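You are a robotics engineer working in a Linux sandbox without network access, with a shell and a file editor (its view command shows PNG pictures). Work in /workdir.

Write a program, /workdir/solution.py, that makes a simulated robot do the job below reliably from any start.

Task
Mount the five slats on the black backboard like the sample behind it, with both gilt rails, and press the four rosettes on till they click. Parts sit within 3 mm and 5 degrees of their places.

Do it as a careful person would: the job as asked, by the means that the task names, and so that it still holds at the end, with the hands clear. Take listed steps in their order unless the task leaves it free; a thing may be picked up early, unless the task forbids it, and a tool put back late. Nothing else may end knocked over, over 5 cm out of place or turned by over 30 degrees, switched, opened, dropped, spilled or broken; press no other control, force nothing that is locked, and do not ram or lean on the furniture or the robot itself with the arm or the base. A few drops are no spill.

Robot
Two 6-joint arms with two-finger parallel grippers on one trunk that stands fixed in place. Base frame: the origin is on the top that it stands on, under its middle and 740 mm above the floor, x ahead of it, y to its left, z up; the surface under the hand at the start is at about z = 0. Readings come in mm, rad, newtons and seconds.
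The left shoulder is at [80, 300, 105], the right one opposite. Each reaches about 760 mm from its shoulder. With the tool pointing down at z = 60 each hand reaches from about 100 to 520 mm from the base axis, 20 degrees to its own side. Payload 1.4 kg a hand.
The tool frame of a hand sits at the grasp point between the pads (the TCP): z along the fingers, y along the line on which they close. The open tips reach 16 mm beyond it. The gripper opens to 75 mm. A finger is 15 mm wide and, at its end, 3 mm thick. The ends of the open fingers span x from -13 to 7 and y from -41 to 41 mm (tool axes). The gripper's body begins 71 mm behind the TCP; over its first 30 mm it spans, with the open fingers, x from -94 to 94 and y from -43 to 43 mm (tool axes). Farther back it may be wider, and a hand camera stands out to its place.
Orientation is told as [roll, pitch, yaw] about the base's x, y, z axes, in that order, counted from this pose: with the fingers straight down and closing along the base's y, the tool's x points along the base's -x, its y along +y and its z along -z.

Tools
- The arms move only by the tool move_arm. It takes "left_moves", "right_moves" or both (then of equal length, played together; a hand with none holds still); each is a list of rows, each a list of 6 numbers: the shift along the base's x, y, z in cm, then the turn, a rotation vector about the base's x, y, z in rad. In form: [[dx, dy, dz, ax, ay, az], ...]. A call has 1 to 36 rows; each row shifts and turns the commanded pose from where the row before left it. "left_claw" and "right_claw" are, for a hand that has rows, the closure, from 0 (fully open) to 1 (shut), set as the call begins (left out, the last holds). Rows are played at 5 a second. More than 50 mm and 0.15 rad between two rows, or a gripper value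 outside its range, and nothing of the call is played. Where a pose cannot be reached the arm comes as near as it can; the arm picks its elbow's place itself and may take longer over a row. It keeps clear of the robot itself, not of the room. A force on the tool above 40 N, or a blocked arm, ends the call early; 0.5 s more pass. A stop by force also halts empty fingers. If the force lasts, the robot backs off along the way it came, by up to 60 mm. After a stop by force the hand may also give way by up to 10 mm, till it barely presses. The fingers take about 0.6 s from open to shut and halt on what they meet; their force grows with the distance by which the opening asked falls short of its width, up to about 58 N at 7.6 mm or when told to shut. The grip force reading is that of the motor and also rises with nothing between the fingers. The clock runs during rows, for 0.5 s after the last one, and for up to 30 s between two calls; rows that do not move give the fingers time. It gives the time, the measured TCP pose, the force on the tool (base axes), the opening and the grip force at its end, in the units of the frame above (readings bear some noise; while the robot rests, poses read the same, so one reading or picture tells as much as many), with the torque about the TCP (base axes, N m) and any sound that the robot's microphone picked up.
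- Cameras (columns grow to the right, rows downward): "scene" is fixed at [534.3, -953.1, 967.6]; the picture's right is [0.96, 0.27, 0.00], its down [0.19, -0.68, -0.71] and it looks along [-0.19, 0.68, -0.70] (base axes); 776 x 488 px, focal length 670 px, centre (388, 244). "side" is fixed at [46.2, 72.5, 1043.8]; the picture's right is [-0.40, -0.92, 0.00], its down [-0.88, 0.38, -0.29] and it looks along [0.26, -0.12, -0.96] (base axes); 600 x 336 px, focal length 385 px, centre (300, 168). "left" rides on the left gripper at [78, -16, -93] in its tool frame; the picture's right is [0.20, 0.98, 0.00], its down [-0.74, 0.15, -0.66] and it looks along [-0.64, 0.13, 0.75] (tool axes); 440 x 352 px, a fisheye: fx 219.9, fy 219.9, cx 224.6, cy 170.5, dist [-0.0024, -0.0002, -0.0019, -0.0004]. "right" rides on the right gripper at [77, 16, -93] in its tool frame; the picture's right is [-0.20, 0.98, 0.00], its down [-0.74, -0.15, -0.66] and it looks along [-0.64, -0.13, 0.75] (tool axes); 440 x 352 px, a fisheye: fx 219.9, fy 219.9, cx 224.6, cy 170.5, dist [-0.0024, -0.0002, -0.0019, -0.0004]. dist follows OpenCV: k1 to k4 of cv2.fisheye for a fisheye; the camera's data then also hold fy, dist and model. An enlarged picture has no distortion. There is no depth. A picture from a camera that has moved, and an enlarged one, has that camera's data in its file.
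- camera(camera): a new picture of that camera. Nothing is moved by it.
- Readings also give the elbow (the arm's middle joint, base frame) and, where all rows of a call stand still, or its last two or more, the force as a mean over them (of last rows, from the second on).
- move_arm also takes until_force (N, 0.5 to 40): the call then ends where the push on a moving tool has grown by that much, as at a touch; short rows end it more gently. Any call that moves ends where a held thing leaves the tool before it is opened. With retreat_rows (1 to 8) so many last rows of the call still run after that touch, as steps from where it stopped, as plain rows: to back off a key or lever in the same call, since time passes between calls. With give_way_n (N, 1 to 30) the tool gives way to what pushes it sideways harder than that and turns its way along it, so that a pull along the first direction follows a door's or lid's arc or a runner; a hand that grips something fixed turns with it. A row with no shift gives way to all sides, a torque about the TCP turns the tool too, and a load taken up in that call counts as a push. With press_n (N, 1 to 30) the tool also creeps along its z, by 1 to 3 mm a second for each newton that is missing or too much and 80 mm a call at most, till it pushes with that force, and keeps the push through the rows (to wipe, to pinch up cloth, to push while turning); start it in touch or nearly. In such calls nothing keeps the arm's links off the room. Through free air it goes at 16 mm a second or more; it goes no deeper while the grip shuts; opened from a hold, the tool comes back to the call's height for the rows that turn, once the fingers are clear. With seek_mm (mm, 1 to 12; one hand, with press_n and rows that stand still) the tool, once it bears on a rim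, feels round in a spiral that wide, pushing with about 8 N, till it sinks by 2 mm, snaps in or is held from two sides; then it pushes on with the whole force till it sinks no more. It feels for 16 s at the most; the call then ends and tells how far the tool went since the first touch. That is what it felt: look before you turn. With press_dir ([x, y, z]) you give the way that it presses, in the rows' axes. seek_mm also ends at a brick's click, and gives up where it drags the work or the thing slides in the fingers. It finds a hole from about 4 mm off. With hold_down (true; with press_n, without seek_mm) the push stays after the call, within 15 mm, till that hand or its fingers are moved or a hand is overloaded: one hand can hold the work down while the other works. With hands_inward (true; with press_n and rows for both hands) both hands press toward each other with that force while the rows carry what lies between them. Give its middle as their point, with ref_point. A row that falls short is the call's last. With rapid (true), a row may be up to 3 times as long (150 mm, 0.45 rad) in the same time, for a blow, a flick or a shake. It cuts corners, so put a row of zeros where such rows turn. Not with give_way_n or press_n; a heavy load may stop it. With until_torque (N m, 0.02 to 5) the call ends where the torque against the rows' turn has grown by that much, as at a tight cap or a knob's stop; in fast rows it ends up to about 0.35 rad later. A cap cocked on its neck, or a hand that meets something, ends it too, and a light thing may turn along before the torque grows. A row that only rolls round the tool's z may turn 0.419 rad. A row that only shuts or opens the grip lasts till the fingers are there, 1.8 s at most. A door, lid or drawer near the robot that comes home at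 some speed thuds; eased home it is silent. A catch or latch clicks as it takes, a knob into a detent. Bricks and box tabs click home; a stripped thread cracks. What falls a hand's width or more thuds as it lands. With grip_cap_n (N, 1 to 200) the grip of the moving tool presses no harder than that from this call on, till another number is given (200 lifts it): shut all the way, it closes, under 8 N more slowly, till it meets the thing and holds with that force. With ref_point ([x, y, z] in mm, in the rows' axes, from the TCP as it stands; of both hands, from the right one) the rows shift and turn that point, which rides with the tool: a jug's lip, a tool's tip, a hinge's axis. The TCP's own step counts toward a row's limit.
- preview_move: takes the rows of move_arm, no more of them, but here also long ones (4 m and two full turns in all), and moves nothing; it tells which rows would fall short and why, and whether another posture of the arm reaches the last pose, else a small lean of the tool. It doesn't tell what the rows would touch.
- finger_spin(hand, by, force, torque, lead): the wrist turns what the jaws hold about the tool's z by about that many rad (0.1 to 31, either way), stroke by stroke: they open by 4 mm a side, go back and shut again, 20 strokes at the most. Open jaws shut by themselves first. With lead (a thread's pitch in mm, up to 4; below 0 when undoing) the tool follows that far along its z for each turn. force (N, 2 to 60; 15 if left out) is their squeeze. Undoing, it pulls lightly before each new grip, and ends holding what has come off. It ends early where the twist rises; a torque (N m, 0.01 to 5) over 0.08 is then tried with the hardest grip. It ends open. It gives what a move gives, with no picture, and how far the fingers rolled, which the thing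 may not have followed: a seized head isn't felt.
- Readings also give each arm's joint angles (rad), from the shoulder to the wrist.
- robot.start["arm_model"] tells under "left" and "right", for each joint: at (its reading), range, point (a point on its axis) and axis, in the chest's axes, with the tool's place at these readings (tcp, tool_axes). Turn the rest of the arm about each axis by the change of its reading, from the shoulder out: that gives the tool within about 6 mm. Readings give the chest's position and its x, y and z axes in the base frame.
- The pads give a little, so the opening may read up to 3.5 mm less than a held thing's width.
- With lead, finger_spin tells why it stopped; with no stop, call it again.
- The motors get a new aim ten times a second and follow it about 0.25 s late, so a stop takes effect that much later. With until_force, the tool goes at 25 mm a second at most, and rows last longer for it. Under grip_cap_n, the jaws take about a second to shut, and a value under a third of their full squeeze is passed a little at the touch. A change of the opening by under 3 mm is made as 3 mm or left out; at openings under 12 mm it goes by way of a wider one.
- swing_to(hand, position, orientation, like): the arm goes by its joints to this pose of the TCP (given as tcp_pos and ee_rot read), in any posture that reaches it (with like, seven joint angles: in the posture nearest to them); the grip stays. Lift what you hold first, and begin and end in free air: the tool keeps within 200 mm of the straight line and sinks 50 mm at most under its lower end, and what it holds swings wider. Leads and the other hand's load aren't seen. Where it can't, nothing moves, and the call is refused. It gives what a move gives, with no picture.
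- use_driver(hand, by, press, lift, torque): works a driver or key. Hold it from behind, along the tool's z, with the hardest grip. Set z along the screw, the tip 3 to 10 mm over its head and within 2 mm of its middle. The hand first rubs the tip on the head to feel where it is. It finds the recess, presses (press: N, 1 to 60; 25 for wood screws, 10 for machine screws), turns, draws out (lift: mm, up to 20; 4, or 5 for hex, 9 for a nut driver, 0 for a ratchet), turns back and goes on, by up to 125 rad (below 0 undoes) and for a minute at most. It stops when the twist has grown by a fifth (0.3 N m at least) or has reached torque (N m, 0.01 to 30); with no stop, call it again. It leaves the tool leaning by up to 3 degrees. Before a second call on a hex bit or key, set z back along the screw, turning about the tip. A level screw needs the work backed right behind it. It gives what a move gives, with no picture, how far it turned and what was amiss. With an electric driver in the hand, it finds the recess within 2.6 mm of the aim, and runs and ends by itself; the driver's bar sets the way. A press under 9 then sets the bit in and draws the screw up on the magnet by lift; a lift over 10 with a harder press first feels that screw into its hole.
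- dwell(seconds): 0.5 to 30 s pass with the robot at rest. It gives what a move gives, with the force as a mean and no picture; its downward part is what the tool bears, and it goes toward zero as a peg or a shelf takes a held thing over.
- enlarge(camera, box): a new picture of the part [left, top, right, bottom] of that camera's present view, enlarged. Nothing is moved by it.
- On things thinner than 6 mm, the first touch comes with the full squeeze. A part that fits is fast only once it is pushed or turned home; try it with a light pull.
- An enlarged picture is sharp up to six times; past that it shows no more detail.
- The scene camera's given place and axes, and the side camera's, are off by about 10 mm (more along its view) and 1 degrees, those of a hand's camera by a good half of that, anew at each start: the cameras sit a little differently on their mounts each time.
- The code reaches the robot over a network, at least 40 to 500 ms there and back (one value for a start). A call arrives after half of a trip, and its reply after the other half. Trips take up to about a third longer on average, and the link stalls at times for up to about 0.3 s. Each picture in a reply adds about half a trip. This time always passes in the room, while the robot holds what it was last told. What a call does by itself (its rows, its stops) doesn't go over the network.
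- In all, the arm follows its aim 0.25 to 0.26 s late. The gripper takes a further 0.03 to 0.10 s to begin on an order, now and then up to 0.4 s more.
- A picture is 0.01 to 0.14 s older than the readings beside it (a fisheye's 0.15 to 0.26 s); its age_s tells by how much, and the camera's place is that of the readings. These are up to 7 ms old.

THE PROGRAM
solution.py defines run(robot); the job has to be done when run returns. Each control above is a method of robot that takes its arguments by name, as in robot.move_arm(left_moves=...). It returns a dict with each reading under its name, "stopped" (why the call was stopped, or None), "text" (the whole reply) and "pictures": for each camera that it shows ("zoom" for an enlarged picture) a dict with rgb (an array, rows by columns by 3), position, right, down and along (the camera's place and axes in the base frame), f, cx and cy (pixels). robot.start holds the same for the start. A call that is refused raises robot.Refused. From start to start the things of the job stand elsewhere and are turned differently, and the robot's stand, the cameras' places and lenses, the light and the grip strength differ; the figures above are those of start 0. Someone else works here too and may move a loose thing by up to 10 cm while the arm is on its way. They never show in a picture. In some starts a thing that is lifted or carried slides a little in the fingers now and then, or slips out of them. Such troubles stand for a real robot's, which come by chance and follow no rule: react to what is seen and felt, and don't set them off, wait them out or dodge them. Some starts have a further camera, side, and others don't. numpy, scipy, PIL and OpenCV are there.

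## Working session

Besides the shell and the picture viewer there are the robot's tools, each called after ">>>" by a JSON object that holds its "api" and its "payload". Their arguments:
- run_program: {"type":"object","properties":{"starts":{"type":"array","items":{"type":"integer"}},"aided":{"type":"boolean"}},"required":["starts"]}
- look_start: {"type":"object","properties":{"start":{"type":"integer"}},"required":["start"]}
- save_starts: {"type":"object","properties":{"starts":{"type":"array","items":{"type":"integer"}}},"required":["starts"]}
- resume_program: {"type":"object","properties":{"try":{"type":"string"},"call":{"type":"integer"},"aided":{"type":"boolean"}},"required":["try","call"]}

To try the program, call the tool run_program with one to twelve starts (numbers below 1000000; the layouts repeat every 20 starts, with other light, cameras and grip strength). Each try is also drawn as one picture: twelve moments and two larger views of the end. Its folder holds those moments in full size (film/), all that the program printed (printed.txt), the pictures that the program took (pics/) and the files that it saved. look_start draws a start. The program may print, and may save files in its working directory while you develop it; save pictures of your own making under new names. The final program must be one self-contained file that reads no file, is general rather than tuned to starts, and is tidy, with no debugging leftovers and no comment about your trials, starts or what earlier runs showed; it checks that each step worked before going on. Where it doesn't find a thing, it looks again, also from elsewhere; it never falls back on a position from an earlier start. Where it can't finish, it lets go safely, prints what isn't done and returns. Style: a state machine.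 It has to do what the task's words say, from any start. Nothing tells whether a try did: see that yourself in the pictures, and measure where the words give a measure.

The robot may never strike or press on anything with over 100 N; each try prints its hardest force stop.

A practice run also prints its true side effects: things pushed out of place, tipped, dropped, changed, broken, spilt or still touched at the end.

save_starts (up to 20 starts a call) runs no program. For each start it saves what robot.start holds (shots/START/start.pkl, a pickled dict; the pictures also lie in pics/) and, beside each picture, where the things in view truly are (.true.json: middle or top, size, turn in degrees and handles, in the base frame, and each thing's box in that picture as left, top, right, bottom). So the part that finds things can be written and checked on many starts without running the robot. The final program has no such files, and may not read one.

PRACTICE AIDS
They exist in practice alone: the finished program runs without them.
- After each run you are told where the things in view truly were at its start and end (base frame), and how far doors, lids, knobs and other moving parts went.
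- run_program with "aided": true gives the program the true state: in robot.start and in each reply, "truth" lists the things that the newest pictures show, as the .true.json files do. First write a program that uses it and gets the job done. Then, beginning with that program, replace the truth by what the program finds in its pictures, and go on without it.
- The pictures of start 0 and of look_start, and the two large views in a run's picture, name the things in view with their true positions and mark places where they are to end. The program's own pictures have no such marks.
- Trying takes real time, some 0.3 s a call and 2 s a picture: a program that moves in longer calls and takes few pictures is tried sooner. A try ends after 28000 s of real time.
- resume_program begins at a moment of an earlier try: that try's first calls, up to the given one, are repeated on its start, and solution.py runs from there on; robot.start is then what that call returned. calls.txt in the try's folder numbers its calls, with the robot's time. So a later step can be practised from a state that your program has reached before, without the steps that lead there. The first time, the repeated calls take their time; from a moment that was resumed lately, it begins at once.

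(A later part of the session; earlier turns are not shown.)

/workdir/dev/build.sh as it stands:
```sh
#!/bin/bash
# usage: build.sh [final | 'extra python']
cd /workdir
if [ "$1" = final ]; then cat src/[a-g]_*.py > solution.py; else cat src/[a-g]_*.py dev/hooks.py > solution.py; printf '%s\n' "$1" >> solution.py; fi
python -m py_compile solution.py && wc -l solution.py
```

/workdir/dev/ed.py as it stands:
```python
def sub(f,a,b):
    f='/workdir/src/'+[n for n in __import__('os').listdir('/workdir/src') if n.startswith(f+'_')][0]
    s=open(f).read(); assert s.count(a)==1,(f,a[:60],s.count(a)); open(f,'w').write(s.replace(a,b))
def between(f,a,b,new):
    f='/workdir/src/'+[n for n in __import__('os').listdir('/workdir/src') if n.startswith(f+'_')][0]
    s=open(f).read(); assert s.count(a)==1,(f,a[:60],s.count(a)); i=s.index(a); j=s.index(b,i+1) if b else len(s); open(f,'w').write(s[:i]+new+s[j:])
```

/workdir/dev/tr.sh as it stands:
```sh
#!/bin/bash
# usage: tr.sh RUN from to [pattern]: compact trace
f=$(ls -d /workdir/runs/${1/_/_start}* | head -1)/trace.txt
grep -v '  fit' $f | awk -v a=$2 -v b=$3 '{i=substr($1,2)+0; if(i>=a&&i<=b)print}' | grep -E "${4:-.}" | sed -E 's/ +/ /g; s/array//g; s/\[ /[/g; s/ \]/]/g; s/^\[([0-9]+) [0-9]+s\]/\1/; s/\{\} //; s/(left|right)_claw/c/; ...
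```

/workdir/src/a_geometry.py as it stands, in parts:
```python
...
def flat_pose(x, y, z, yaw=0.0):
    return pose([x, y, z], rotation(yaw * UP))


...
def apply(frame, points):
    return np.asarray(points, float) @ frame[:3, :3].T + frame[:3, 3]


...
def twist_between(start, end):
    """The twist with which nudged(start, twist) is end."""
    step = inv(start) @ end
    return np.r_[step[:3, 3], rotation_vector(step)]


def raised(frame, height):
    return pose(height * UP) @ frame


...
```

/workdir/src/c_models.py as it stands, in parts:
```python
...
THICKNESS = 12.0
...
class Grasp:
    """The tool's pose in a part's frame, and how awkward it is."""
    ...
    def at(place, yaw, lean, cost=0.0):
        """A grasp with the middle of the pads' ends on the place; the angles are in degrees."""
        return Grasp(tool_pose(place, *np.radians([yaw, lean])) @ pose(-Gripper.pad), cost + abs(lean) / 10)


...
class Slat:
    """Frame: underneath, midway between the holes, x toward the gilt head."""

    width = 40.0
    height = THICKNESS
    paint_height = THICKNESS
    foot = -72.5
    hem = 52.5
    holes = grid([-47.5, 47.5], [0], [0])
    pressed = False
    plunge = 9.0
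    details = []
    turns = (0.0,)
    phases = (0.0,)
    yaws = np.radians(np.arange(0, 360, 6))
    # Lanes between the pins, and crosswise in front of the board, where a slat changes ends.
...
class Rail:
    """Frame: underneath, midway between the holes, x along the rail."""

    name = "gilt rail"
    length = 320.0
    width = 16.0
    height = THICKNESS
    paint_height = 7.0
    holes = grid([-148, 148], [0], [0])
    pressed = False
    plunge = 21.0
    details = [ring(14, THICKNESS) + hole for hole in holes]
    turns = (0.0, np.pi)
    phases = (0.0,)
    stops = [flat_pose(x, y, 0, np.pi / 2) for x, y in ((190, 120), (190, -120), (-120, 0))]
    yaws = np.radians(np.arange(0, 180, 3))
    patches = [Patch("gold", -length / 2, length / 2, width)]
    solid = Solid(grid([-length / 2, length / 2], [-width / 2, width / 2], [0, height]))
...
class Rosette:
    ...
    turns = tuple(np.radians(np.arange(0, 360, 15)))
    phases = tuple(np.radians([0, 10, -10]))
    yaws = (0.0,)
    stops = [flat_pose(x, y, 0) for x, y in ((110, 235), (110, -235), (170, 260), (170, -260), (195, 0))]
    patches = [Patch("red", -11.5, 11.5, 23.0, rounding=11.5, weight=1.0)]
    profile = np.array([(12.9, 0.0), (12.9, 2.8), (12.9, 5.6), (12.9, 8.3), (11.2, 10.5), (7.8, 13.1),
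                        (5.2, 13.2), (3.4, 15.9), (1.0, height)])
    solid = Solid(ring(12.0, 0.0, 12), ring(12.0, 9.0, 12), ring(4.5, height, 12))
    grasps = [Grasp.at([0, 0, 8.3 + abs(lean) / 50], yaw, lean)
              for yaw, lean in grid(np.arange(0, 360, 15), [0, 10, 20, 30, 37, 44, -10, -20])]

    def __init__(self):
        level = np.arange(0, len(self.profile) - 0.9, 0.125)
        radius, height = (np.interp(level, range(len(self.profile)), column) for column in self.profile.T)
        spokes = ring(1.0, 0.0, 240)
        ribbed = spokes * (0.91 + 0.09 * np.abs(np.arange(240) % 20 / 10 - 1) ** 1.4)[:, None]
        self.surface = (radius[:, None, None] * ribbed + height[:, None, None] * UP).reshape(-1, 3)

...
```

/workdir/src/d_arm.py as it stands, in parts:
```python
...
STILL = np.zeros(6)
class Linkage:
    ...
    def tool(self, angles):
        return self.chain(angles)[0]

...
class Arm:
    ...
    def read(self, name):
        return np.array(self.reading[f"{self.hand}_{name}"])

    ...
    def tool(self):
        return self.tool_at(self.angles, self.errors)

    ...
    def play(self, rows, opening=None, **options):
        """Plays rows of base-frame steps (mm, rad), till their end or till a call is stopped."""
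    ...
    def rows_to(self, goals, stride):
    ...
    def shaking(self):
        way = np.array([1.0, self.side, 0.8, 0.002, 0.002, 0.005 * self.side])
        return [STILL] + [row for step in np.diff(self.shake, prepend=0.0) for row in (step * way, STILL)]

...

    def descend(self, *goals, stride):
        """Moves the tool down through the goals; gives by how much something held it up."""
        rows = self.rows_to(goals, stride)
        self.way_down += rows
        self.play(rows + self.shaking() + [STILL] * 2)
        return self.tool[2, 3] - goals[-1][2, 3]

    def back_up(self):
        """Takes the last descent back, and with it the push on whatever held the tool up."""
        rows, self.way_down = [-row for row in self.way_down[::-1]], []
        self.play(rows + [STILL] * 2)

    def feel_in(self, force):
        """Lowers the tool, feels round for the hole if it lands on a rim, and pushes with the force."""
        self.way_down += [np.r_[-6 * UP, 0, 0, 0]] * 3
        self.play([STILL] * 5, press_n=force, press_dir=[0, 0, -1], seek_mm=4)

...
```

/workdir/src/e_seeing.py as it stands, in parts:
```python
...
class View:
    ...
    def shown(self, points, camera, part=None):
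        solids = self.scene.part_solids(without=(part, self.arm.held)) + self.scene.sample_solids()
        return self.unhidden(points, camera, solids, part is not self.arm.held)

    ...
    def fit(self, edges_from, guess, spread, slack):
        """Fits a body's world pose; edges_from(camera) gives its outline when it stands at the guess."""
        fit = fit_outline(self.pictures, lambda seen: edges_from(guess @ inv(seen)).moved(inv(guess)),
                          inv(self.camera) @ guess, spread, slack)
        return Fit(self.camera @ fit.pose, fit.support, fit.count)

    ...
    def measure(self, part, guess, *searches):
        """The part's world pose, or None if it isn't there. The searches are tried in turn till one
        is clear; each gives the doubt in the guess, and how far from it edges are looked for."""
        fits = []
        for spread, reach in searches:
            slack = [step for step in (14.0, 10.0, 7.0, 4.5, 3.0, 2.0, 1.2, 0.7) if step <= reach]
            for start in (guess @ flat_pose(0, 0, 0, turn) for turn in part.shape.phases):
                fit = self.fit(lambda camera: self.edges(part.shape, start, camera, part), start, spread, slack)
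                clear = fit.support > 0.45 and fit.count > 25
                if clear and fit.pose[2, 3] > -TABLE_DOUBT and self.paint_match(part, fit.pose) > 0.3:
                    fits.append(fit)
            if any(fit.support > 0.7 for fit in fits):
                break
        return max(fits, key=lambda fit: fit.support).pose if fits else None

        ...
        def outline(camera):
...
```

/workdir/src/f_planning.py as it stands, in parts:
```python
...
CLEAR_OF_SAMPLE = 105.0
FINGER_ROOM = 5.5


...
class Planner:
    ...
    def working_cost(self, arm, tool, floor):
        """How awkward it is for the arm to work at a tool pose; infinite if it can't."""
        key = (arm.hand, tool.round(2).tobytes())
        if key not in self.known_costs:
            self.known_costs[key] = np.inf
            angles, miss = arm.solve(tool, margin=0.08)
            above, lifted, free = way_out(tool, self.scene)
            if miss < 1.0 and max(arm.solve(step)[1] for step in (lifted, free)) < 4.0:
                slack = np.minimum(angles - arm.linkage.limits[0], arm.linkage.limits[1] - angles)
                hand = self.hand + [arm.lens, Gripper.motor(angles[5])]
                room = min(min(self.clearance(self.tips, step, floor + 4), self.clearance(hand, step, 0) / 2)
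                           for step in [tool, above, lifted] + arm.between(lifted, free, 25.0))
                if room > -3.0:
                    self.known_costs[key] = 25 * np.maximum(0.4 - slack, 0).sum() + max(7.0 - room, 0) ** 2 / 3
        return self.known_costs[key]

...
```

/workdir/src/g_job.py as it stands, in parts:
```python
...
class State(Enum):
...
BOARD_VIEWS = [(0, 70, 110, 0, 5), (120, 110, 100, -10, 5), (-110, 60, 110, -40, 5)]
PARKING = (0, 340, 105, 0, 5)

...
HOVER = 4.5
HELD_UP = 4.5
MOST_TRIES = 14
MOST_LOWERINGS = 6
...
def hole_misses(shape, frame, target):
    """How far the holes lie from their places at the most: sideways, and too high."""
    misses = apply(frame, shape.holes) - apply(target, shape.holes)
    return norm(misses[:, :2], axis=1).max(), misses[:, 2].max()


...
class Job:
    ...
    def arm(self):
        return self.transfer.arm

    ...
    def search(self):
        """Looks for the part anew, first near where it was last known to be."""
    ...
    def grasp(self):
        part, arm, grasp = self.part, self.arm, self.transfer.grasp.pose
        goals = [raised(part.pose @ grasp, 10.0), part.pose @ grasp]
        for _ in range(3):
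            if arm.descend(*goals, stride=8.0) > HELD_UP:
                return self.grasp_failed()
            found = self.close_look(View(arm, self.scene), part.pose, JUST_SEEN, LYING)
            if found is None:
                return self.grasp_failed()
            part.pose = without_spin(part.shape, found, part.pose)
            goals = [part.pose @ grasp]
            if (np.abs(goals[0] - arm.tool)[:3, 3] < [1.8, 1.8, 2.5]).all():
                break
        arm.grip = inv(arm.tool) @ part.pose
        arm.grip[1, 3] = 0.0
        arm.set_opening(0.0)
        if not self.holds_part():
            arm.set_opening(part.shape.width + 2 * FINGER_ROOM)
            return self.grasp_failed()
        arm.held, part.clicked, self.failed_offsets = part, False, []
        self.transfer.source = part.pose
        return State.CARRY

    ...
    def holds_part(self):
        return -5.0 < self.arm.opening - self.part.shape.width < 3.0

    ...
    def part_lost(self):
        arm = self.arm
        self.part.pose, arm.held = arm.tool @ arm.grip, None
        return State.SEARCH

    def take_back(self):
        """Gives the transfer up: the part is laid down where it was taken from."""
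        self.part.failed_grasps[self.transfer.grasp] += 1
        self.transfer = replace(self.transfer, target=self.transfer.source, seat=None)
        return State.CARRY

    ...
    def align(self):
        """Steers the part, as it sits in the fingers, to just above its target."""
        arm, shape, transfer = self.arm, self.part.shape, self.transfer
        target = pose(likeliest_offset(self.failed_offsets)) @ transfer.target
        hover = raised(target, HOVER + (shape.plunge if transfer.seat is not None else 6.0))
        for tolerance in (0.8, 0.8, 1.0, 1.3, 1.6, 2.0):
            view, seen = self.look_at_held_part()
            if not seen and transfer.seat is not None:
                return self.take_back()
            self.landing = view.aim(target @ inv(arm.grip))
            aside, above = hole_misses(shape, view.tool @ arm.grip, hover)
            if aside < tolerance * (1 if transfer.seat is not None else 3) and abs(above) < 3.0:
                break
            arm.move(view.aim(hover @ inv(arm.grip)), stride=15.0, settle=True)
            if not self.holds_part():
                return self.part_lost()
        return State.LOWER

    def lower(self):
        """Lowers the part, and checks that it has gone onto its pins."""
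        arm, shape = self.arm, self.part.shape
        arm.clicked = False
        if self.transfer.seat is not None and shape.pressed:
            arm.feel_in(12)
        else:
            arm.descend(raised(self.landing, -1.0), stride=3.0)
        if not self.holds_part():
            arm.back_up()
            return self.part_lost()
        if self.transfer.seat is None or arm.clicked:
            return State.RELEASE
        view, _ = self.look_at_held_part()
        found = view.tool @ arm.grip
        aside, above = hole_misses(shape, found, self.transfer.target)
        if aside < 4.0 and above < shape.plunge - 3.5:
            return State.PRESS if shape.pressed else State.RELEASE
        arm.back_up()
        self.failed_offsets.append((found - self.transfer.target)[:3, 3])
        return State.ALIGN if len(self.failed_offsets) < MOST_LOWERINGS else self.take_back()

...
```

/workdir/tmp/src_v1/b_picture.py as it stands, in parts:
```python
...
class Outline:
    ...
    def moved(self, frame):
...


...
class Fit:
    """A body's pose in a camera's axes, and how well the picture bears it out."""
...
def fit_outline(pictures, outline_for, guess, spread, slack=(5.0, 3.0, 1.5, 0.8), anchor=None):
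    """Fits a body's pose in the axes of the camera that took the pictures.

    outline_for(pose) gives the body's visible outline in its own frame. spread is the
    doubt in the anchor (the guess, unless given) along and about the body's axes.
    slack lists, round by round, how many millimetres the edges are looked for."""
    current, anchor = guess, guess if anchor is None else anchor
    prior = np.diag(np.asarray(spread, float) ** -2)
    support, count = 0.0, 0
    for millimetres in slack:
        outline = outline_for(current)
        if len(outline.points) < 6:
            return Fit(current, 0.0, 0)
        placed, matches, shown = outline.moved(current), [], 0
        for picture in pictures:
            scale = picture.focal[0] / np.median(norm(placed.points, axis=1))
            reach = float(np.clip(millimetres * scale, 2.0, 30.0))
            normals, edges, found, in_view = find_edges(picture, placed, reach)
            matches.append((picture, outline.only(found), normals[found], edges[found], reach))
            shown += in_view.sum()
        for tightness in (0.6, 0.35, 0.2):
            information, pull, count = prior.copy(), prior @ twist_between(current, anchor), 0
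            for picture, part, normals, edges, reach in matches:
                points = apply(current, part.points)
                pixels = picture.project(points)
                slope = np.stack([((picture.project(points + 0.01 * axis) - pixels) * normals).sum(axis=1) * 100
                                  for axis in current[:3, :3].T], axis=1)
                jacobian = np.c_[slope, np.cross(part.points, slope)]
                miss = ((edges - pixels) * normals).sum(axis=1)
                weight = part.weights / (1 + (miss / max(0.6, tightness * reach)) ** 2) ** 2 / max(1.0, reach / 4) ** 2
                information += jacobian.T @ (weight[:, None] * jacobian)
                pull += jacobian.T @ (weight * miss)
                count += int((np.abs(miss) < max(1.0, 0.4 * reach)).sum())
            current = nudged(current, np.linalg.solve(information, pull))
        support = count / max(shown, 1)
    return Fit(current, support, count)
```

```bash
cd /workdir && cat > dev/stats.py <<'E'
import sys,re,glob,collections,numpy as np
S=collections.defaultdict(list);Pn=collections.defaultdict(list)
for pat in sys.argv[1:]:
  for f in glob.glob(f'/workdir/runs/{pat}*/trace.txt'):
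    st=''
    for l in open(f):
        m=re.match(r'\[(\d+) \d+s\] ([A-Z]+) ',l)
        if m: st=m.group(2)
        m=re.search(r'\[(\d+) .*measure (\w+) ?(slat|rail)? .*paint (\w+) sup \[(.*)\]',l)
        if m:
            k=(m.group(3) or 'rosette',st);s=max(map(int,m.group(5).split(',')))
            S[k].append((s,m.group(4)=='None',f.split('/')[-2].replace('_start','_'),m.group(1)))
            if m.group(4)!='None': Pn[k].append(int(m.group(4)))
for k in sorted(S):
    ok=sorted(v for v in S[k] if not v[1]);bad=[v for v in S[k] if v[1]]
    print(k,len(ok),'med',ok[len(ok)//2][0] if ok else '','low',[f'{v[0]}@{v[2]}:{v[3]}' for v in ok[:3]],'none',sorted(v[0] for v in bad),'paint',sorted(Pn[k])[:2])
E
python dev/stats.py 018 016
```

```text
('rail', 'ALIGN') 16 med 72 low ['68@018_3:226', '70@018_1:210', '70@018_1:218'] none [] paint [87, 89]
('rail', 'APPROACH') 4 med 95 low ['88@018_3:208', '95@018_1:196', '95@018_3:254'] none [] paint [96, 98]
('rail', 'GRASP') 7 med 94 low ['75@018_3:212', '85@018_1:204', '93@018_1:200'] none [] paint [96, 97]
('rail', 'INSPECT') 4 med 74 low ['65@018_1:231', '70@018_3:296', '74@018_1:231'] none [] paint [53, 85]
('rail', 'LOWER') 4 med 66 low ['60@018_3:243', '60@018_3:288', '66@018_1:222'] none [] paint [86, 93]
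('rail', 'RELEASE') 4 med 79 low ['59@018_3:293', '69@018_1:227', '79@018_3:248'] none [] paint [86, 96]
('rosette', 'ALIGN') 53 med 91 low ['72@018_3:392', '80@018_3:389', '83@018_1:352'] none [] paint [86, 87]
('rosette', 'APPROACH') 20 med 88 low ['47@016_17:170', '76@016_17:32', '78@018_3:376'] none [39, 94] paint [83, 88]
('rosette', 'GRASP') 27 med 87 low ['60@018_3:379', '62@018_3:382', '72@018_1:291'] none [] paint [82, 83]
('rosette', 'INSPECT') 11 med 98 low ['89@018_1:372', '90@016_17:245', '96@016_17:245'] none [0, 0, 0, 0, 0, 93, 100] paint [97, 97]
('rosette', 'LOWER') 2 med 96 low ['93@016_17:149', '96@016_17:130'] none [] paint [93, 93]
('rosette', 'RELEASE') 16 med 91 low ['85@016_17:109', '85@016_17:194', '85@018_3:366'] none [] paint [82, 91]
('slat', 'ALIGN') 33 med 92 low ['82@018_3:151', '82@018_3:176', '83@018_1:108'] none [] paint [61, 65]
('slat', 'APPROACH') 13 med 96 low ['48@018_3:78', '94@018_3:124', '94@018_3:87'] none [42] paint [61, 84]
('slat', 'GRASP') 19 med 93 low ['90@018_1:60', '90@018_3:126', '90@018_3:144'] none [] paint [79, 81]
('slat', 'INSPECT') 10 med 98 low ['87@018_3:203', '95@018_1:159', '95@018_1:159'] none [] paint [84, 86]
('slat', 'LOWER') 10 med 94 low ['76@018_3:118', '86@018_3:178', '92@018_1:112'] none [] paint [78, 80]
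('slat', 'RELEASE') 12 med 96 low ['91@018_3:139', '92@018_1:115', '93@018_3:157'] none [] paint [77, 84]
```

```bash
cd /workdir && cat > tmp/e.py <<'E'
exec(open('dev/ed.py').read())
sub('b','''        placed, matches, shown = outline.moved(current), [], 0
''','''        placed, matches, shown = outline.moved(current), [], []
''')
sub('b','''            shown += in_view.sum()
''','''            shown.append(max(in_view.sum(), 1))
''')
sub('b','''            information, pull, count = prior.copy(), prior @ twist_between(current, anchor), 0
''','''            information, pull, hits = prior.copy(), prior @ twist_between(current, anchor), []
''')
sub('b','''                count += int((np.abs(miss) < max(1.0, 0.4 * reach)).sum())
''','''                hits.append((np.abs(miss) < max(1.0, 0.4 * reach)).sum())
''')
sub('b','''        support = count / max(shown, 1)
    return Fit(current, support, count)
''','''    return Fit(current, np.average(np.divide(hits, shown), weights=np.minimum(shown, 25)), sum(hits))
''')
sub('b','''    support, count = 0.0, 0
''','')
sub('e','fit.support > 0.45 and fit.count > 25','fit.support > part.shape.least_support and fit.count > 25')
sub('c','''    paint_height = THICKNESS
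''','''    paint_height = THICKNESS
    least_support = 0.6
''')
sub('c','''    paint_height = 7.0
    holes''','''    paint_height = 7.0
    least_support = 0.45
    holes''')
sub('c','''    paint_height = 7.0
    pressed''','''    paint_height = 7.0
    least_support = 0.5
    pressed''')
sub('c','''    grasps = [Grasp.at([0, 0, 8.3 + abs(lean) / 50], yaw, lean)
''','''    grasps = [Grasp.at(apply(flat_pose(0, 0, 8.3 + abs(lean) / 50, np.radians(yaw)), [-lean / 18, 0, 0]), yaw, lean)
''')
between('d','    def descend(self','    def back_up','''    def descend(self, *goals, stride):
        """Moves the tool down through the goals; gives whether nothing held it up."""
        rows = self.rows_to(goals, stride)
        self.way_down += rows
        self.play(rows + self.shaking() + [STILL] * 2)
        short = self.tool[2, 3] - goals[-1][2, 3]
        return short < (4.5 if self.read("ft_force")[2] > 4.0 else 8.0)

''')
sub('g','if arm.descend(*goals, stride=8.0) > HELD_UP:','if not arm.descend(*goals, stride=8.0):')
sub('g','HELD_UP = 4.5\n','')
sub('g','PARKING = (0, 340, 105, 0, 5)','PARKING = (0, 410, 105, 10, 5)')
sub('g','''        arm.clicked = False
        if self.transfer.seat is not None and shape.pressed:
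            arm.feel_in(12)
        else:
            arm.descend(raised(self.landing, -1.0), stride=3.0)
        if not self.holds_part():
            arm.back_up()
            return self.part_lost()
        if self.transfer.seat is None or arm.clicked:
            return State.RELEASE
''','''        arm.clicked = False
        if transfer.seat is not None and shape.pressed:
            arm.feel_in(12)
            down = arm.clicked
        else:
            down = arm.descend(raised(self.landing, -1.0), stride=3.0) and transfer.seat is None
        if not self.holds_part():
            arm.back_up()
            return self.part_lost()
        if down or transfer.target is transfer.source:
            return State.RELEASE
        if transfer.seat is None:
            arm.back_up()
            return self.take_back()
''')
sub('g','''        arm, shape = self.arm, self.part.shape
        arm.clicked''','''        arm, shape, transfer = self.arm, self.part.shape, self.transfer
        arm.clicked''')
sub('g','hole_misses(shape, found, self.transfer.target)','hole_misses(shape, found, transfer.target)')
sub('g','(found - self.transfer.target)','(found - transfer.target)')
sub('f','''            if miss < 1.0 and max(''','''            if miss < 1.0 and arm.side * tool[1, 3] > -FARTHEST_ACROSS and max(''')
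sub('f','''FINGER_ROOM = 5.5
''','''FARTHEST_ACROSS = 270.0
FINGER_ROOM = 5.5
''')
E
python tmp/e.py && dev/build.sh ""
```

```text
1731 solution.py
```

>>> {"api": "run_program", "payload": {"starts": [2,7,8,11,13,15]}}

```text
start 2: the program ran to its end; ended at 1470 s after 592 calls; force stops 0; side effects: none; picture: runs/019_start2/film.png
truly, at the start (base frame, mm): small red slat middle [266.0, -260.0, 6.0], turned -93.0 degrees; small blue slat middle [240.0, 266.0, 6.0], turned -87.0 degrees; small purple slat middle [280.0, -191.0, 6.0], turned -87.0 degrees; small green slat middle [220.0, 432.0, 6.0], turned -89.0 degrees; small orange slat middle [311.0, 354.0, 6.0], turned -97.0 degrees; gilt rail middle [450.0, 219.0, 6.0], turned -85.0 degrees; gilt rail middle [432.0, -144.0, 6.0], turned -91.0 degrees; red rosette middle [594.0, 230.0, 9.0], turned -112.0 degrees; red rosette middle [526.0, 299.0, 9.0], turned -44.0 degrees; red rosette middle [573.0, -181.0, 9.0], turned 107.0 degrees; red rosette middle [528.0, -230.0, 9.0], turned 79.0 degrees; brass thumb nut middle [414.0, -378.0, 8.0], turned 90.0 degrees; medium butterfly key middle [319.0, -377.0, 11.0], turned -86.0 degrees; brass thumb nut middle [414.0, -441.0, 8.0], turned 90.0 degrees; pale batten middle [264.0, -443.0, 9.0], turned -89.0 degrees; large butterfly key middle [214.0, -377.0, 11.0], turned -95.0 degrees
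truly, at the end (base frame, mm): small red slat middle [267.0, 146.0, 26.0], turned -90.0 degrees; small blue slat middle [273.0, 93.0, 26.0], turned -90.0 degrees; small purple slat middle [277.0, 39.0, 26.0], turned -90.0 degrees; small green slat middle [273.0, -15.0, 26.0], turned -90.0 degrees; small orange slat middle [267.0, -69.0, 26.0], turned -90.0 degrees; gilt rail middle [294.0, 39.0, 38.0], turned -90.0 degrees; gilt rail middle [199.0, 38.0, 38.0], turned -90.0 degrees; red rosette middle [199.0, 187.0, 53.0], turned -114.0 degrees; red rosette middle [294.0, 187.0, 53.0], turned -165.0 degrees; red rosette middle [294.0, -109.0, 53.0], turned 155.0 degrees; large butterfly key middle [214.0, -377.0, 11.0], turned -95.0 degrees; medium butterfly key middle [319.0, -377.0, 11.0], turned -86.0 degrees; pale batten middle [264.0, -443.0, 9.0], turned -89.0 degrees; brass thumb nut middle [414.0, -378.0, 8.0], turned 90.0 degrees; brass thumb nut middle [414.0, -441.0, 8.0], turned 90.0 degrees; thick white washer middle [424.0, -503.0, 4.0], turned 90.0 degrees

start 7: the program ran to its end; ended at 1022 s after 402 calls; force stops 0; side effects: none; picture: runs/019_start7/film.png
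truly, at the start (base frame, mm): small red slat middle [272.0, -250.0, 6.0], turned -77.0 degrees; small blue slat middle [330.0, 312.0, 6.0], turned -99.0 degrees; small purple slat middle [263.0, -139.0, 6.0], turned -81.0 degrees; small green slat middle [310.0, 452.0, 6.0], turned -93.0 degrees; small orange slat middle [312.0, 388.0, 6.0], turned -92.0 degrees; gilt rail middle [512.0, 253.0, 6.0], turned -91.0 degrees; gilt rail middle [484.0, -95.0, 6.0], turned -93.0 degrees; red rosette middle [599.0, 321.0, 9.0], turned 94.0 degrees; red rosette middle [657.0, 289.0, 9.0], turned 83.0 degrees; red rosette middle [608.0, -143.0, 9.0], turned -37.0 degrees; red rosette middle [535.0, -174.0, 9.0], turned 74.0 degrees; medium butterfly key middle [369.0, -327.0, 11.0], turned -86.0 degrees; brass thumb nut middle [464.0, -328.0, 8.0], turned 90.0 degrees; brass thumb nut middle [464.0, -391.0, 8.0], turned 90.0 degrees; pale batten middle [314.0, -393.0, 9.0], turned -89.0 degrees; large butterfly key middle [264.0, -327.0, 11.0], turned -95.0 degrees
truly, at the end (base frame, mm): small red slat middle [317.0, 196.0, 26.0], turned -90.0 degrees; small blue slat middle [322.0, 142.0, 26.0], turned -90.0 degrees; small purple slat middle [327.0, 88.0, 26.0], turned -90.0 degrees; small green slat middle [323.0, 34.0, 26.0], turned -90.0 degrees; small orange slat middle [317.0, -20.0, 26.0], turned -90.0 degrees; gilt rail middle [250.0, 88.0, 38.0], turned -90.0 degrees; gilt rail middle [344.0, 88.0, 38.0], turned -90.0 degrees; red rosette middle [344.0, 236.0, 53.0], turned 94.0 degrees; red rosette middle [249.0, 236.0, 53.0], turned 85.0 degrees; red rosette middle [249.0, -60.0, 53.0], turned -127.0 degrees; red rosette middle [344.0, -60.0, 53.0],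 turned 75.0 degrees; large butterfly key middle [264.0, -327.0, 11.0], turned -95.0 degrees; medium butterfly key middle [369.0, -327.0, 11.0], turned -86.0 degrees; pale batten middle [314.0, -393.0, 9.0], turned -89.0 degrees; brass thumb nut middle [464.0, -328.0, 8.0], turned 90.0 degrees; brass thumb nut middle [464.0, -391.0, 8.0], turned 90.0 degrees

start 8: the program ran to its end; ended at 944 s after 432 calls; force stops 0; side effects: none; picture: runs/019_start8/film.png
truly, at the start (base frame, mm): small red slat middle [287.0, -383.0, 6.0], turned -73.0 degrees; small blue slat middle [313.0, 176.0, 6.0], turned -91.0 degrees; small purple slat middle [287.0, -284.0, 6.0], turned -91.0 degrees; small green slat middle [323.0, 314.0, 6.0], turned -87.0 degrees; small orange slat middle [238.0, 238.0, 6.0], turned -89.0 degrees; gilt rail middle [493.0, 151.0, 6.0], turned -85.0 degrees; gilt rail middle [497.0, -245.0, 6.0], turned -90.0 degrees; red rosette middle [590.0, 132.0, 9.0], turned 106.0 degrees; red rosette middle [576.0, 184.0, 9.0], turned -3.0 degrees; red rosette middle [440.0, -356.0, 9.0], turned 102.0 degrees; red rosette middle [585.0, -354.0, 9.0], turned -29.0 degrees; medium butterfly key middle [369.0, -477.0, 11.0], turned -86.0 degrees; brass thumb nut middle [464.0, -478.0, 8.0], turned 90.0 degrees; large butterfly key middle [264.0, -477.0, 11.0], turned -95.0 degrees; black backboard middle [329.0, -62.0, 29.0], turned -90.0 degrees; brass thumb nut middle [464.0, -541.0, 8.0], turned 90.0 degrees
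truly, at the end (base frame, mm): small red slat middle [316.0, 46.0, 26.0], turned -90.0 degrees; small blue slat middle [323.0, -8.0, 26.0], turned -90.0 degrees; small purple slat middle [327.0, -61.0, 26.0], turned -90.0 degrees; small green slat middle [323.0, -115.0, 26.0], turned -90.0 degrees; small orange slat middle [317.0, -170.0, 26.0], turned -90.0 degrees; gilt rail middle [249.0, -62.0, 38.0], turned -90.0 degrees; gilt rail middle [344.0, -62.0, 38.0], turned -90.0 degrees; red rosette middle [249.0, -210.0, 53.0], turned 106.0 degrees; red rosette middle [344.0, 86.0, 53.0], turned -3.0 degrees; red rosette middle [344.0, -210.0, 53.0], turned 104.0 degrees; red rosette middle [249.0, 86.0, 53.0], turned 46.0 degrees; large butterfly key middle [264.0, -477.0, 11.0], turned -95.0 degrees; medium butterfly key middle [369.0, -477.0, 11.0], turned -86.0 degrees; pale batten middle [314.0, -543.0, 9.0], turned -89.0 degrees; brass thumb nut middle [464.0, -478.0, 8.0], turned 90.0 degrees; brass thumb nut middle [464.0, -541.0, 8.0], turned 90.0 degrees

start 11: the program ran to its end; ended at 829 s after 370 calls; force stops 0; side effects: none; picture: runs/019_start11/film.png
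truly, at the start (base frame, mm): small red slat middle [375.0, -314.0, 6.0], turned -77.0 degrees; small blue slat middle [349.0, 224.0, 6.0], turned -94.0 degrees; small purple slat middle [368.0, -231.0, 6.0], turned -92.0 degrees; small green slat middle [309.0, 369.0, 6.0], turned 102.0 degrees; small orange slat middle [312.0, 288.0, 6.0], turned -92.0 degrees; gilt rail middle [481.0, 165.0, 6.0], turned -87.0 degrees; gilt rail middle [512.0, -233.0, 6.0], turned -89.0 degrees; red rosette middle [532.0, 190.0, 9.0], turned 122.0 degrees; red rosette middle [559.0, 311.0, 9.0], turned 87.0 degrees; red rosette middle [594.0, -256.0, 9.0], turned 92.0 degrees; red rosette middle [659.0, -255.0, 9.0], turned 63.0 degrees; medium butterfly key middle [369.0, -427.0, 11.0], turned -86.0 degrees; brass thumb nut middle [464.0, -428.0, 8.0], turned 90.0 degrees; large butterfly key middle [264.0, -427.0, 11.0], turned -95.0 degrees; brass thumb nut middle [464.0, -491.0, 8.0], turned 90.0 degrees; pale batten middle [314.0, -493.0, 9.0], turned -89.0 degrees
truly, at the end (base frame, mm): small red slat middle [317.0, 97.0, 26.0], turned -90.0 degrees; small blue slat middle [323.0, 43.0, 26.0], turned -90.0 degrees; small purple slat middle [327.0, -11.0, 26.0], turned -90.0 degrees; small green slat middle [323.0, -65.0, 26.0], turned -90.0 degrees; small orange slat middle [317.0, -120.0, 26.0], turned -90.0 degrees; gilt rail middle [249.0, -12.0, 38.0], turned -90.0 degrees; gilt rail middle [344.0, -12.0, 38.0], turned -90.0 degrees; red rosette middle [249.0, 137.0, 53.0], turned 80.0 degrees; red rosette middle [344.0, 137.0, 53.0], turned 152.0 degrees; red rosette middle [344.0, -159.0, 53.0], turned -27.0 degrees; large butterfly key middle [264.0,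 -427.0, 11.0], turned -95.0 degrees; medium butterfly key middle [369.0, -427.0, 11.0], turned -86.0 degrees; pale batten middle [314.0, -493.0, 9.0], turned -89.0 degrees; brass thumb nut middle [464.0, -428.0, 8.0], turned 90.0 degrees; brass thumb nut middle [464.0, -491.0, 8.0], turned 90.0 degrees; thick white washer middle [474.0, -553.0, 4.0], turned 90.0 degrees

start 13: the program ran to its end; ended at 1080 s after 496 calls; force stops 0; side effects: none; picture: runs/019_start13/film.png
truly, at the start (base frame, mm): small red slat middle [212.0, -209.0, 6.0], turned -89.0 degrees; small blue slat middle [344.0, 298.0, 6.0], turned -89.0 degrees; small purple slat middle [324.0, -137.0, 6.0], turned -92.0 degrees; small green slat middle [321.0, 449.0, 6.0], turned -91.0 degrees; small orange slat middle [242.0, 377.0, 6.0], turned -87.0 degrees; gilt rail middle [513.0, 290.0, 6.0], turned -90.0 degrees; gilt rail middle [498.0, -134.0, 6.0], turned -93.0 degrees; red rosette middle [631.0, 294.0, 9.0], turned 83.0 degrees; red rosette middle [447.0, 383.0, 9.0], turned 88.0 degrees; red rosette middle [591.0, -140.0, 9.0], turned 66.0 degrees; red rosette middle [565.0, -219.0, 9.0], turned 91.0 degrees; medium butterfly key middle [369.0, -327.0, 11.0], turned -86.0 degrees; brass thumb nut middle [464.0, -328.0, 8.0], turned 90.0 degrees; brass thumb nut middle [464.0, -391.0, 8.0], turned 90.0 degrees; pale batten middle [314.0, -393.0, 9.0], turned -89.0 degrees; large butterfly key middle [264.0, -327.0, 11.0], turned -95.0 degrees
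truly, at the end (base frame, mm): small red slat middle [317.0, 195.0, 26.0], turned -90.0 degrees; small blue slat middle [323.0, 142.0, 26.0], turned -90.0 degrees; small purple slat middle [327.0, 88.0, 26.0], turned -90.0 degrees; small green slat middle [323.0, 34.0, 26.0], turned -90.0 degrees; small orange slat middle [317.0, -20.0, 26.0], turned -90.0 degrees; gilt rail middle [344.0, 87.0, 38.0], turned -90.0 degrees; gilt rail middle [248.0, 87.0, 38.0], turned -90.0 degrees; red rosette middle [249.0, 236.0, 53.0], turned 80.0 degrees; red rosette middle [344.0, 236.0, 53.0], turned 87.0 degrees; red rosette middle [249.0, -60.0, 53.0], turned 49.0 degrees; red rosette middle [344.0, -60.0, 53.0], turned 92.0 degrees; large butterfly key middle [264.0, -327.0, 11.0], turned -95.0 degrees; medium butterfly key middle [369.0, -327.0, 11.0], turned -86.0 degrees; pale batten middle [314.0, -393.0, 9.0], turned -89.0 degrees; brass thumb nut middle [464.0, -328.0, 8.0], turned 90.0 degrees; brass thumb nut middle [464.0, -391.0, 8.0], turned 90.0 degrees

start 15: the program ran to its end; ended at 1079 s after 448 calls; force stops 0; side effects: none; picture: runs/019_start15/film.png
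truly, at the start (base frame, mm): small red slat middle [246.0, -234.0, 6.0], turned -83.0 degrees; small blue slat middle [294.0, 303.0, 6.0], turned -96.0 degrees; small purple slat middle [325.0, -143.0, 6.0], turned 98.0 degrees; small green slat middle [320.0, 459.0, 6.0], turned 91.0 degrees; small orange slat middle [264.0, 387.0, 6.0], turned -100.0 degrees; gilt rail middle [479.0, 249.0, 6.0], turned -92.0 degrees; gilt rail middle [506.0, -97.0, 6.0], turned -89.0 degrees; red rosette middle [568.0, 314.0, 9.0], turned 103.0 degrees; red rosette middle [582.0, 390.0, 9.0], turned 76.0 degrees; red rosette middle [566.0, -105.0, 9.0], turned 73.0 degrees; red rosette middle [570.0, -203.0, 9.0], turned 117.0 degrees; medium butterfly key middle [369.0, -327.0, 11.0], turned -86.0 degrees; brass thumb nut middle [464.0, -328.0, 8.0], turned 90.0 degrees; brass thumb nut middle [464.0, -391.0, 8.0], turned 90.0 degrees; pale batten middle [314.0, -393.0, 9.0], turned -89.0 degrees; large butterfly key middle [264.0, -327.0, 11.0], turned -95.0 degrees
truly, at the end (base frame, mm): small red slat middle [318.0, 196.0, 26.0], turned -90.0 degrees; small blue slat middle [324.0, 142.0, 26.0], turned -90.0 degrees; small purple slat middle [328.0, 88.0, 26.0], turned -90.0 degrees; small green slat middle [324.0, 34.0, 26.0], turned -90.0 degrees; small orange slat middle [318.0, -20.0, 26.0], turned -90.0 degrees; gilt rail middle [250.0, 88.0, 38.0], turned -90.0 degrees; gilt rail middle [345.0, 88.0, 38.0], turned -90.0 degrees; red rosette middle [249.0, -60.0, 53.0], turned 45.0 degrees; red rosette middle [345.0, 236.0, 53.0], turned 75.0 degrees; red rosette middle [250.0, 236.0, 53.0], turned 75.0 degrees; red rosette middle [344.0, -60.0, 53.0], turned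 117.0 degrees; large butterfly key middle [264.0, -327.0, 11.0], turned -95.0 degrees; medium butterfly key middle [369.0, -327.0, 11.0], turned -86.0 degrees; pale batten middle [314.0, -393.0, 9.0], turned -89.0 degrees; brass thumb nut middle [464.0, -328.0, 8.0], turned 90.0 degrees; brass thumb nut middle [464.0, -391.0, 8.0], turned 90.0 degrees
```

```bash
cd /workdir; for s in 2 7 8 11 13 15; do echo "== $s"; dev/sum.sh 019_$s | cut -c1-330; done
```

```text
== 2
 SURVEY B? [red, blue, purple, green, orange] [244.15 0.11 0. 0. 0. 0.01]{ w 75.1 F None left hand out of reach, approached as far as the arm can: row 5 (row 5: the} f83 f87 f77 f81 f79 f92 f91 f100 f99 f80 f64
58 red R(4,-298 y-6 l20)->(0,108 y0) c3.4: Ap
60 red R(8,-300 y-3 l0)->(0,-81 y0)~ c0.1: Ap G C Al.. Lo Re
75 red L(7,-81 y-0 l20)->(0,108 y0) c2.2: Ap G C Al.. Lo. Re!
95 orange L(49,320 y-6 l20)->(0,-108 y0) c2.3: Ap G C Al.... Lo. Re!
116 blue L(-22,232 y6 l-0)->(0,54 y0) c3.3: Ap G C Al.. Lo. Re!
134 green L(-43,396 y0 l-0)->(0,-54 y0) c3.2: Ap G C Al... Lo. Re!
155 purple R(11,-231 y0 l-0)->(0,0 y0) c3.1: Ap G C Al... Lo. Re!
174 INSPECT.....
178 gilt R(185,-244 y90 l-0)->(-48,0 y90) c0.0: Ap G C Al.... Lo. Re!
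222 gilt L(197,246 y-84 l10)->(48,0 y-90) c1.4: Ap G C Al.. Lo?. Re!
255 INSPECT..
258 rosette L(274,262 y30 l10)->(-48,-148 y-75) c1.0: Ap G C Al.. Lo<snap> Re!
278 rosette R(277,-272 y-75 l-0)->(48,-148 y-0) c0.1: Ap G C Al... Lo. Al.... Lo. Al... Lo<snap> Re!
328 rosette R(319,-224 y0 l20)->(-48,148 y75) c9.2: Ap G C Al... Lo. Al...... Lo. Al...... Lo. Al...... Lo. Al...... Lo. Al...... Lo. C Alr.r.r.r. Lo Rer
479 rosette R(326,-230 y75 l37)->(195,0 y90)~ c3.8: Ap G C Al.r.r.r. Lo Re
508 rosette L(199,3 y-75 l10)->(48,148 y-0) c1.4: Ap G C Al.... Lo<snap> Re!
535 rosette L(333,203 y-75 l44)->(170,260 y-0)~ c15.0: Ap G C Alr.r. Lo Rer
561 rosette L(174,260 y75 l0)->(-48,148 y0) c0.1: Ap G C Al.. Lo<snap> Re!
584 INSPECT?.?.?..
591 FINISH end 1470s
== 7
 SURVEY [red, blue, purple, green, orange] [242.24 0.28 0. 0. 0. -0.41] f79 f88 f81 f79 f78 f95 f90 f98 f97 f58 f29
56 red R(-34,-343 y12 l-0)->(0,-81 y0)~ c0.1: Ap G C Al.. Lo Re
70 red L(7,-81 y-0 l20)->(0,108 y0) c2.2: Ap G C Al... Lo. Re!
90 orange L(1,303 y0 l20)->(0,-108 y0) c2.2: Ap G C Al.... Lo. Re!
110 blue L(17,229 y-12 l-0)->(0,54 y0) c3.0: Ap G C Al.... Lo. Re!
130 green L(-1,365 y-6 l-0)->(0,-54 y0) c3.3: Ap G C Al... Lo. Re!
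150 purple R(-57,-233 y6 l10)->(0,0 y0) c5.0: Ap G C Al.. Lo. Re!
169 INSPECT.....
173 gilt L(216,230 y-90 l20)->(-48,0 y-90) c4.7: Ap G C Al.. Lo. Re!
200 gilt R(185,-252 y87 l10)->(48,0 y90) c1.1: Ap G C Al.... Lo. Re!
237 INSPECT..
241 rosette R(234,-267 y0 l10)->(48,-148 y0) c1.1: Ap G C Al... Lo<snap> Re!
267 rosette R(306,-238 y15 l30)->(170,-260 y15)~ c3.0: Ap G C Alr.r. Lo Rer
286 rosette R(170,-262 y90 l-0)->(-48,-148 y-0) c0.1: Ap G C Al.. Lo<snap> Re!
310 rosette L(293,230 y0 l20)->(48,148 y0) c2.0: Ap G C Al.. Lo<snap> Re!
330 rosette L(343,202 y-60 l44)->(110,235 y-0)~ c34.3: Ap? SEARCH f68
334 rosette NONE SEARCH f70
335 rosette L(348,215 y-45 l44)->(110,235 y-0)~ c17.9: Ap
339 rosette L(353,206 y-45 l44)->(110,235 y-0)~ c26.4: Ap G C Al.. Lo Re
365 rosette L(106,233 y45 l-0)->(-48,148 y0) c0.0: Ap G C Al.. Lo<snap> Re!
388 INSPECT..?..???
397 rosette L(-48,148 y-4 l-0)->(-48,148 y0) c0.0: Ap!
401 FINISH end 1022s
== 8
 SURVEY [red, blue, purple, green, orange] [243.5 0.55 0. 0. 0. 0.06] f83 f92 f85 f78 f83 f90 f82 f100 f99 f99 f85
56 red R(-23,-325 y18 l20)->(0,108 y0) c2.3: Ap G C Al.. Lo. Re!
72 orange L(-72,303 y0 l10)->(0,27 y0)~ c1.1: Ap? SEARCH f90
77 orange L(6,303 y0 l10)->(0,27 y0)~ c1.1: Ap G C Al.. Lo Re
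94 orange R(9,26 y0 l20)->(0,-108 y0) c2.2: Ap G C Al.... Lo. Re!
118 blue L(-1,243 y0 l-0)->(0,54 y0) c3.3: Ap G C Al.. Lo. Re!
135 green L(7,378 y0 l20)->(0,-54 y0) c5.9: Ap G C Al.. Lo. Re!
154 purple R(-31,-222 y0 l-0)->(0,0 y0) c3.6: Ap G C Al.. Lo. Re!
175 INSPECT.....
179 gilt L(191,275 y-84 l-0)->(-48,0 y-90) c0.1: Ap G C Al.. Lo. Re!
210 gilt R(200,-246 y90 l10)->(48,0 y90) c1.3: Ap G C Al? C Al.. Lo Re
240 gilt R(201,-246 y90 l20)->(48,0 y90) c2.1: Ap G C Al...... Lo. Re
284 gilt R(47,-56 y90 l-0)->(48,0 y90) c0.1: Ap!
289 INSPECT.
292 rosette R(142,-294 y0 l-0)->(48,-148 y0) c0.0: Ap G C Al.... Lo<snap> Re!
321 rosette L(272,251 y0 l20)->(48,148 y0) c2.1: Ap G C Al.. Lo<snap> Re!
344 rosette R(281,-291 y0 l20)->(-48,148 y75) c2.0: Ap G C Al... Lo<snap> Re!
371 rosette L(287,208 y-75 l37)->(195,0 y-90)~ c7.3: Ap G C Al... Lo Re
397 rosette R(189,1 y-15 l20)->(-48,-148 y0) c2.1: Ap G C Al.. Lo<snap> Re!
421 INSPECT.?.??.??..
431 FINISH end 944s
== 11
 SURVEY [red, blue, purple, green, orange] [242.99 -0.28 0. 0. 0. -0.06] B? f86 f88 f82 f80 f83 f92 f79 f99 f99 f98 f86
58 red R(67,-304 y12 l20)->(0,108 y0) c2.3: Ap G C Al.. Lo. Re!
73 orange L(-2,303 y0 l20)->(0,-108 y0) c2.9: Ap G C Al... Lo. Re!
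92 blue L(35,239 y-6 l-0)->(0,54 y0) c3.1: Ap G C Al.. Lo. Re!
110 green L(26,384 y12 l-0)->(-128,-40 y-90)~ c0.1: Ap G C Al.. Lo Re
128 green R(-127,-30 y90 l-0)->(0,-54 y0) c3.3: Ap G C Al... Lo. Re!
148 purple R(53,-219 y0 l-0)->(0,0 y0) c3.8: Ap G C Al.. Lo. Re!
166 INSPECT.....
170 gilt L(182,238 y-87 l-0)->(-48,0 y-90) c0.1: Ap G C Al.. Lo. Re!
201 gilt R(222,-278 y93 l-0)->(48,0 y90) c3.3: Ap G C Al.. Lo. Re!
230 INSPECT..
234 rosette L(234,209 y90 l-20)->(-48,148 y45) c2.9: Ap G C Al.... Lo<snap> Re!
266 rosette L(256,325 y0 l20)->(-48,-148 y-60) c2.0: Ap G C Al... Lo<snap> Re!
289 rosette R(293,-245 y0 l20)->(48,148 y60) c2.0: Ap G C Al.. Lo<snap> Re!
312 rosette R(354,-242 y0 l37)->(170,-260 y0)~ c3.7: Ap G C Alr.r.r. Lo Rer
337 rosette R(173,-261 y75 l0)->(48,-148 y-15) c0.1: Ap G C Al.. Lo<snap> Re!
361 INSPECT.?..??..
369 FINISH end 829s
== 13
 SURVEY [red, blue, purple, green, orange] [243.08 -1.17 0. 0. 0. -0.08] f87 f91 f84 f79 f80 f97 f88 f99 f99 f98 f86
56 red R(-97,-297 y0 l-0)->(0,-81 y0)~ c0.3: Ap G C Al.. Lo Re
72 red L(8,-81 y0 l20)->(0,108 y0) c2.2: Ap G C Al... Lo. Re!
91 orange L(-86,291 y0 l-0)->(0,-108 y0) c6.2: Ap G C Al... Lo. Re!
109 blue L(32,213 y0 l-0)->(0,54 y0) c3.5: Ap G C Al..... Lo. Re!
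133 green L(11,363 y0 l-0)->(0,-54 y0) c3.1: Ap G C Al.... Lo. Re!
153 purple R(3,-225 y0 l10)->(0,0 y0) c5.6: Ap G C Al... Lo. Re!
175 INSPECT.....
179 gilt R(200,-283 y87 l10)->(-48,0 y90) c1.0: Ap G?
193 gilt R(199,-279 y87 l21)->(-48,0 y90) c2.0: Ap G
204 gilt R(196,-307 y87 l1)->(-48,0 y90) c2.6: Ap G C Al...... Lo. Al... Lo. Re
273 gilt L(-48,62 y-90 l-1)->(-48,0 y-90) c0.1: Ap G C Al.... Lo. Re!
310 gilt L(219,264 y-90 l10)->(48,0 y-90) c3.0: Ap G C Al...... Lo. Re!
353 INSPECT..
356 rosette L(150,294 y0 l-0)->(48,148 y0) c0.0: Ap G C Al.... Lo<snap> Re!
388 rosette R(262,-310 y0 l20)->(48,-148 y0) c2.1: Ap G C Al.. Lo<snap> Re!
408 rosette R(284,-231 y15 l20)->(-48,-148 y0) c7.9: Ap G C Al..... Lo<snap> Re!
439 rosette L(321,217 y-60 l44)->(110,235 y-0)~ c4.4: Ap G C Al.r. Lo Re
459 rosette L(113,236 y60 l-0)->(-48,148 y0) c0.0: Ap G C Al.. Lo<snap> Re!
482 INSPECT?.?..??.??
491 rosette L(-48,148 y-10 l-0)->(-48,148 y0) c0.0: Ap!
495 FINISH end 1079s
== 15
 SURVEY [red, blue, purple, green, orange] [244.44 -1.4 0. 0. 0. 0.22] f90 f88 f86 f76 f77 f85 f79 f99 f99 f99 f92
56 red R(-61,-323 y6 l-0)->(0,-81 y0)~ c0.5: Ap G C Al.. Lo Re
70 red L(7,-82 y-0 l20)->(0,108 y0) c2.2: Ap G C Al... Lo. Re!
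91 orange L(-47,304 y-12 l20)->(0,-108 y0) c2.2: Ap G C Al.... Lo. Re!
111 blue L(-16,221 y-6 l-0)->(0,54 y0) c3.1: Ap G C Al.. Lo. Re!
127 green L(41,372 y-0 l-0)->(-128,-40 y-90)~ c0.1: Ap G C Al.. Lo Re
145 green R(-128,-30 y90 l10)->(0,-54 y0) c4.7: Ap G C Al... Lo. Re!
166 purple R(44,-229 y6 l-0)->(-128,-40 y90)~ c0.1: Ap G C Al.. Lo Re
186 purple L(-128,-51 y-90 l-0)->(0,0 y0) c3.2: Ap G C Al... Lo. Re!
208 INSPECT.....
211 gilt L(188,219 y-93 l-0)->(-48,0 y-90) c0.4: Ap G C Al.... Lo. Re!
250 gilt R(210,-248 y90 l20)->(48,0 y90) c2.1: Ap G C Al.. Lo. Re!
279 INSPECT..
283 rosette L(266,223 y0 l20)->(-48,-148 y-60) c2.0: Ap G C Al.. Lo<snap> Re!
302 rosette R(266,-294 y0 l20)->(48,-148 y0) c2.1: Ap G C Al.... Lo<snap> Re!
328 rosette L(281,301 y0 l20)->(48,148 y0) c2.0: Ap G C Al... Lo. Al... Lo<snap> Re!
363 rosette R(268,-206 y90 l44)->(110,-235 y30)~ c5.0: Ap G C Al... Lo Re
386 rosette L(100,-233 y-30 l30)->(110,235 y-0)~ c3.0: Ap G C Al.. Lo Re
411 rosette L(110,237 y-30 l0)->(-48,148 y0) c0.0: Ap G C Al.... Lo<snap> Re!
440 INSPECT?.?.?..
447 FINISH end 1079s
```

```bash
cd /workdir && W=150 dev/tr.sh 019_2 328 482 'measure|misses|LOWER|seek|GRASP|CARRY' | head -120 | awk '{print}' | cut -c1-175 | grep -vE 'measure' | head -70; grep -h 'out of reach' runs/019_start2/trace.txt | cut -c1-300
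```

```text
331 GRASP rosette
335 CARRY rosette
339 misses [2.5 -1.0 9.0]
342 misses [0.8 0.6 3.5]
345 misses [-0.6 -0.6 -0.6]
345 LOWER rosette
346 mv r 5 {'press_n': 12, 'press_dir': [0, 0, -1], 'seek_mm': 4} [180.5, 203.9, 86.6] w 22.3 F [-0.7, -1.9, 9.9] the right tool went since the first 
348 misses [-0.8 0.5 10.0]
351 misses [-1.7 -1.0 -3.6]
354 misses [-1.6 -1.0 -3.4]
357 misses [-1.5 -1.1 -3.3]
360 misses [-0.6 -1.5 -3.3]
363 misses [1.9 -2.1 -3.3]
366 misses [3.1 -1.4 -3.4]
367 LOWER rosette
368 mv r 5 {'press_n': 12, 'press_dir': [0, 0, -1], 'seek_mm': 4} [181.1, 204.6, 86.1] w 22.3 F [-0.5, -2.3, 10.0] the right tool went since the first
370 misses [3.3 -0.6 9.8]
373 misses [2.3 -0.8 -3.4]
376 misses [0.3 -0.9 -3.2]
379 misses [2.2 -1.0 -3.3]
382 misses [2.1 -0.9 -3.2]
385 misses [0.5 -1.2 -3.1]
388 misses [-2.8 -0.5 -3.2]
389 LOWER rosette
390 mv r 5 {'press_n': 12, 'press_dir': [0, 0, -1], 'seek_mm': 4} [176.6, 204.9, 85.7] w 22.3 F [-0.7, -2.4, 10.3] the right tool went since the first
392 misses [-2.8 -0.6 9.9]
395 misses [-3.2 -0.1 -3.5]
398 misses [-3.3 -0.2 -3.2]
401 misses [-2.9 -0.0 -3.4]
404 misses [-1.0 -1.1 -3.3]
407 misses [1.7 -1.3 -3.3]
410 misses [3.8 -0.6 -3.4]
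411 LOWER rosette
412 mv r 5 {'press_n': 12, 'press_dir': [0, 0, -1], 'seek_mm': 4} [181.7, 206.3, 85.3] w 22.3 F [-0.7, -2.3, 10.1] the right tool went since the first
414 misses [3.0 0.3 9.8]
417 misses [2.5 0.7 -3.5]
420 misses [2.6 0.9 -3.6]
423 misses [2.4 0.8 -3.4]
426 misses [1.5 0.8 -3.4]
429 misses [-0.6 0.5 -3.4]
432 misses [-4.4 -3.7 -3.1]
433 LOWER rosette
434 mv r 5 {'press_n': 12, 'press_dir': [0, 0, -1], 'seek_mm': 4} [176.5, 205.2, 85.2] w 22.3 F [-0.6, -1.6, 10.1] the right tool went since the first
436 misses [-2.4 -0.1 9.9]
439 misses [-2.9 0.4 -3.6]
442 misses [-2.9 0.4 -3.4]
445 misses [-2.9 0.5 -3.4]
448 misses [-2.6 0.4 -3.5]
451 misses [0.2 -0.9 -3.4]
454 misses [3.1 -2.4 -3.1]
455 LOWER rosette
456 mv r 5 {'press_n': 12, 'press_dir': [0, 0, -1], 'seek_mm': 4} [181.9, 204.9, 85.1] w 22.3 F [-0.5, -2.3, 10.1] the right tool went since the first
458 misses [2.4 -0.8 9.9]
459 CARRY rosette
465 misses [-7.8 1.2 19.5]
468 misses [-1.1 -0.1 -4.4]
471 misses [1.9 0.1 4.1]
474 misses [-0.7 -0.0 -2.6]
474 LOWER rosette
[30 85s]    mv l 10 {'left_claw': 0.0} [157.0, 334.0, 104.4] w 75.1 F None  left hand out of reach, approached as far as the arm can: row 5 (row 5: the arm would meet the robot's body; short by 13.0 mm and 0.0 rad)
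```

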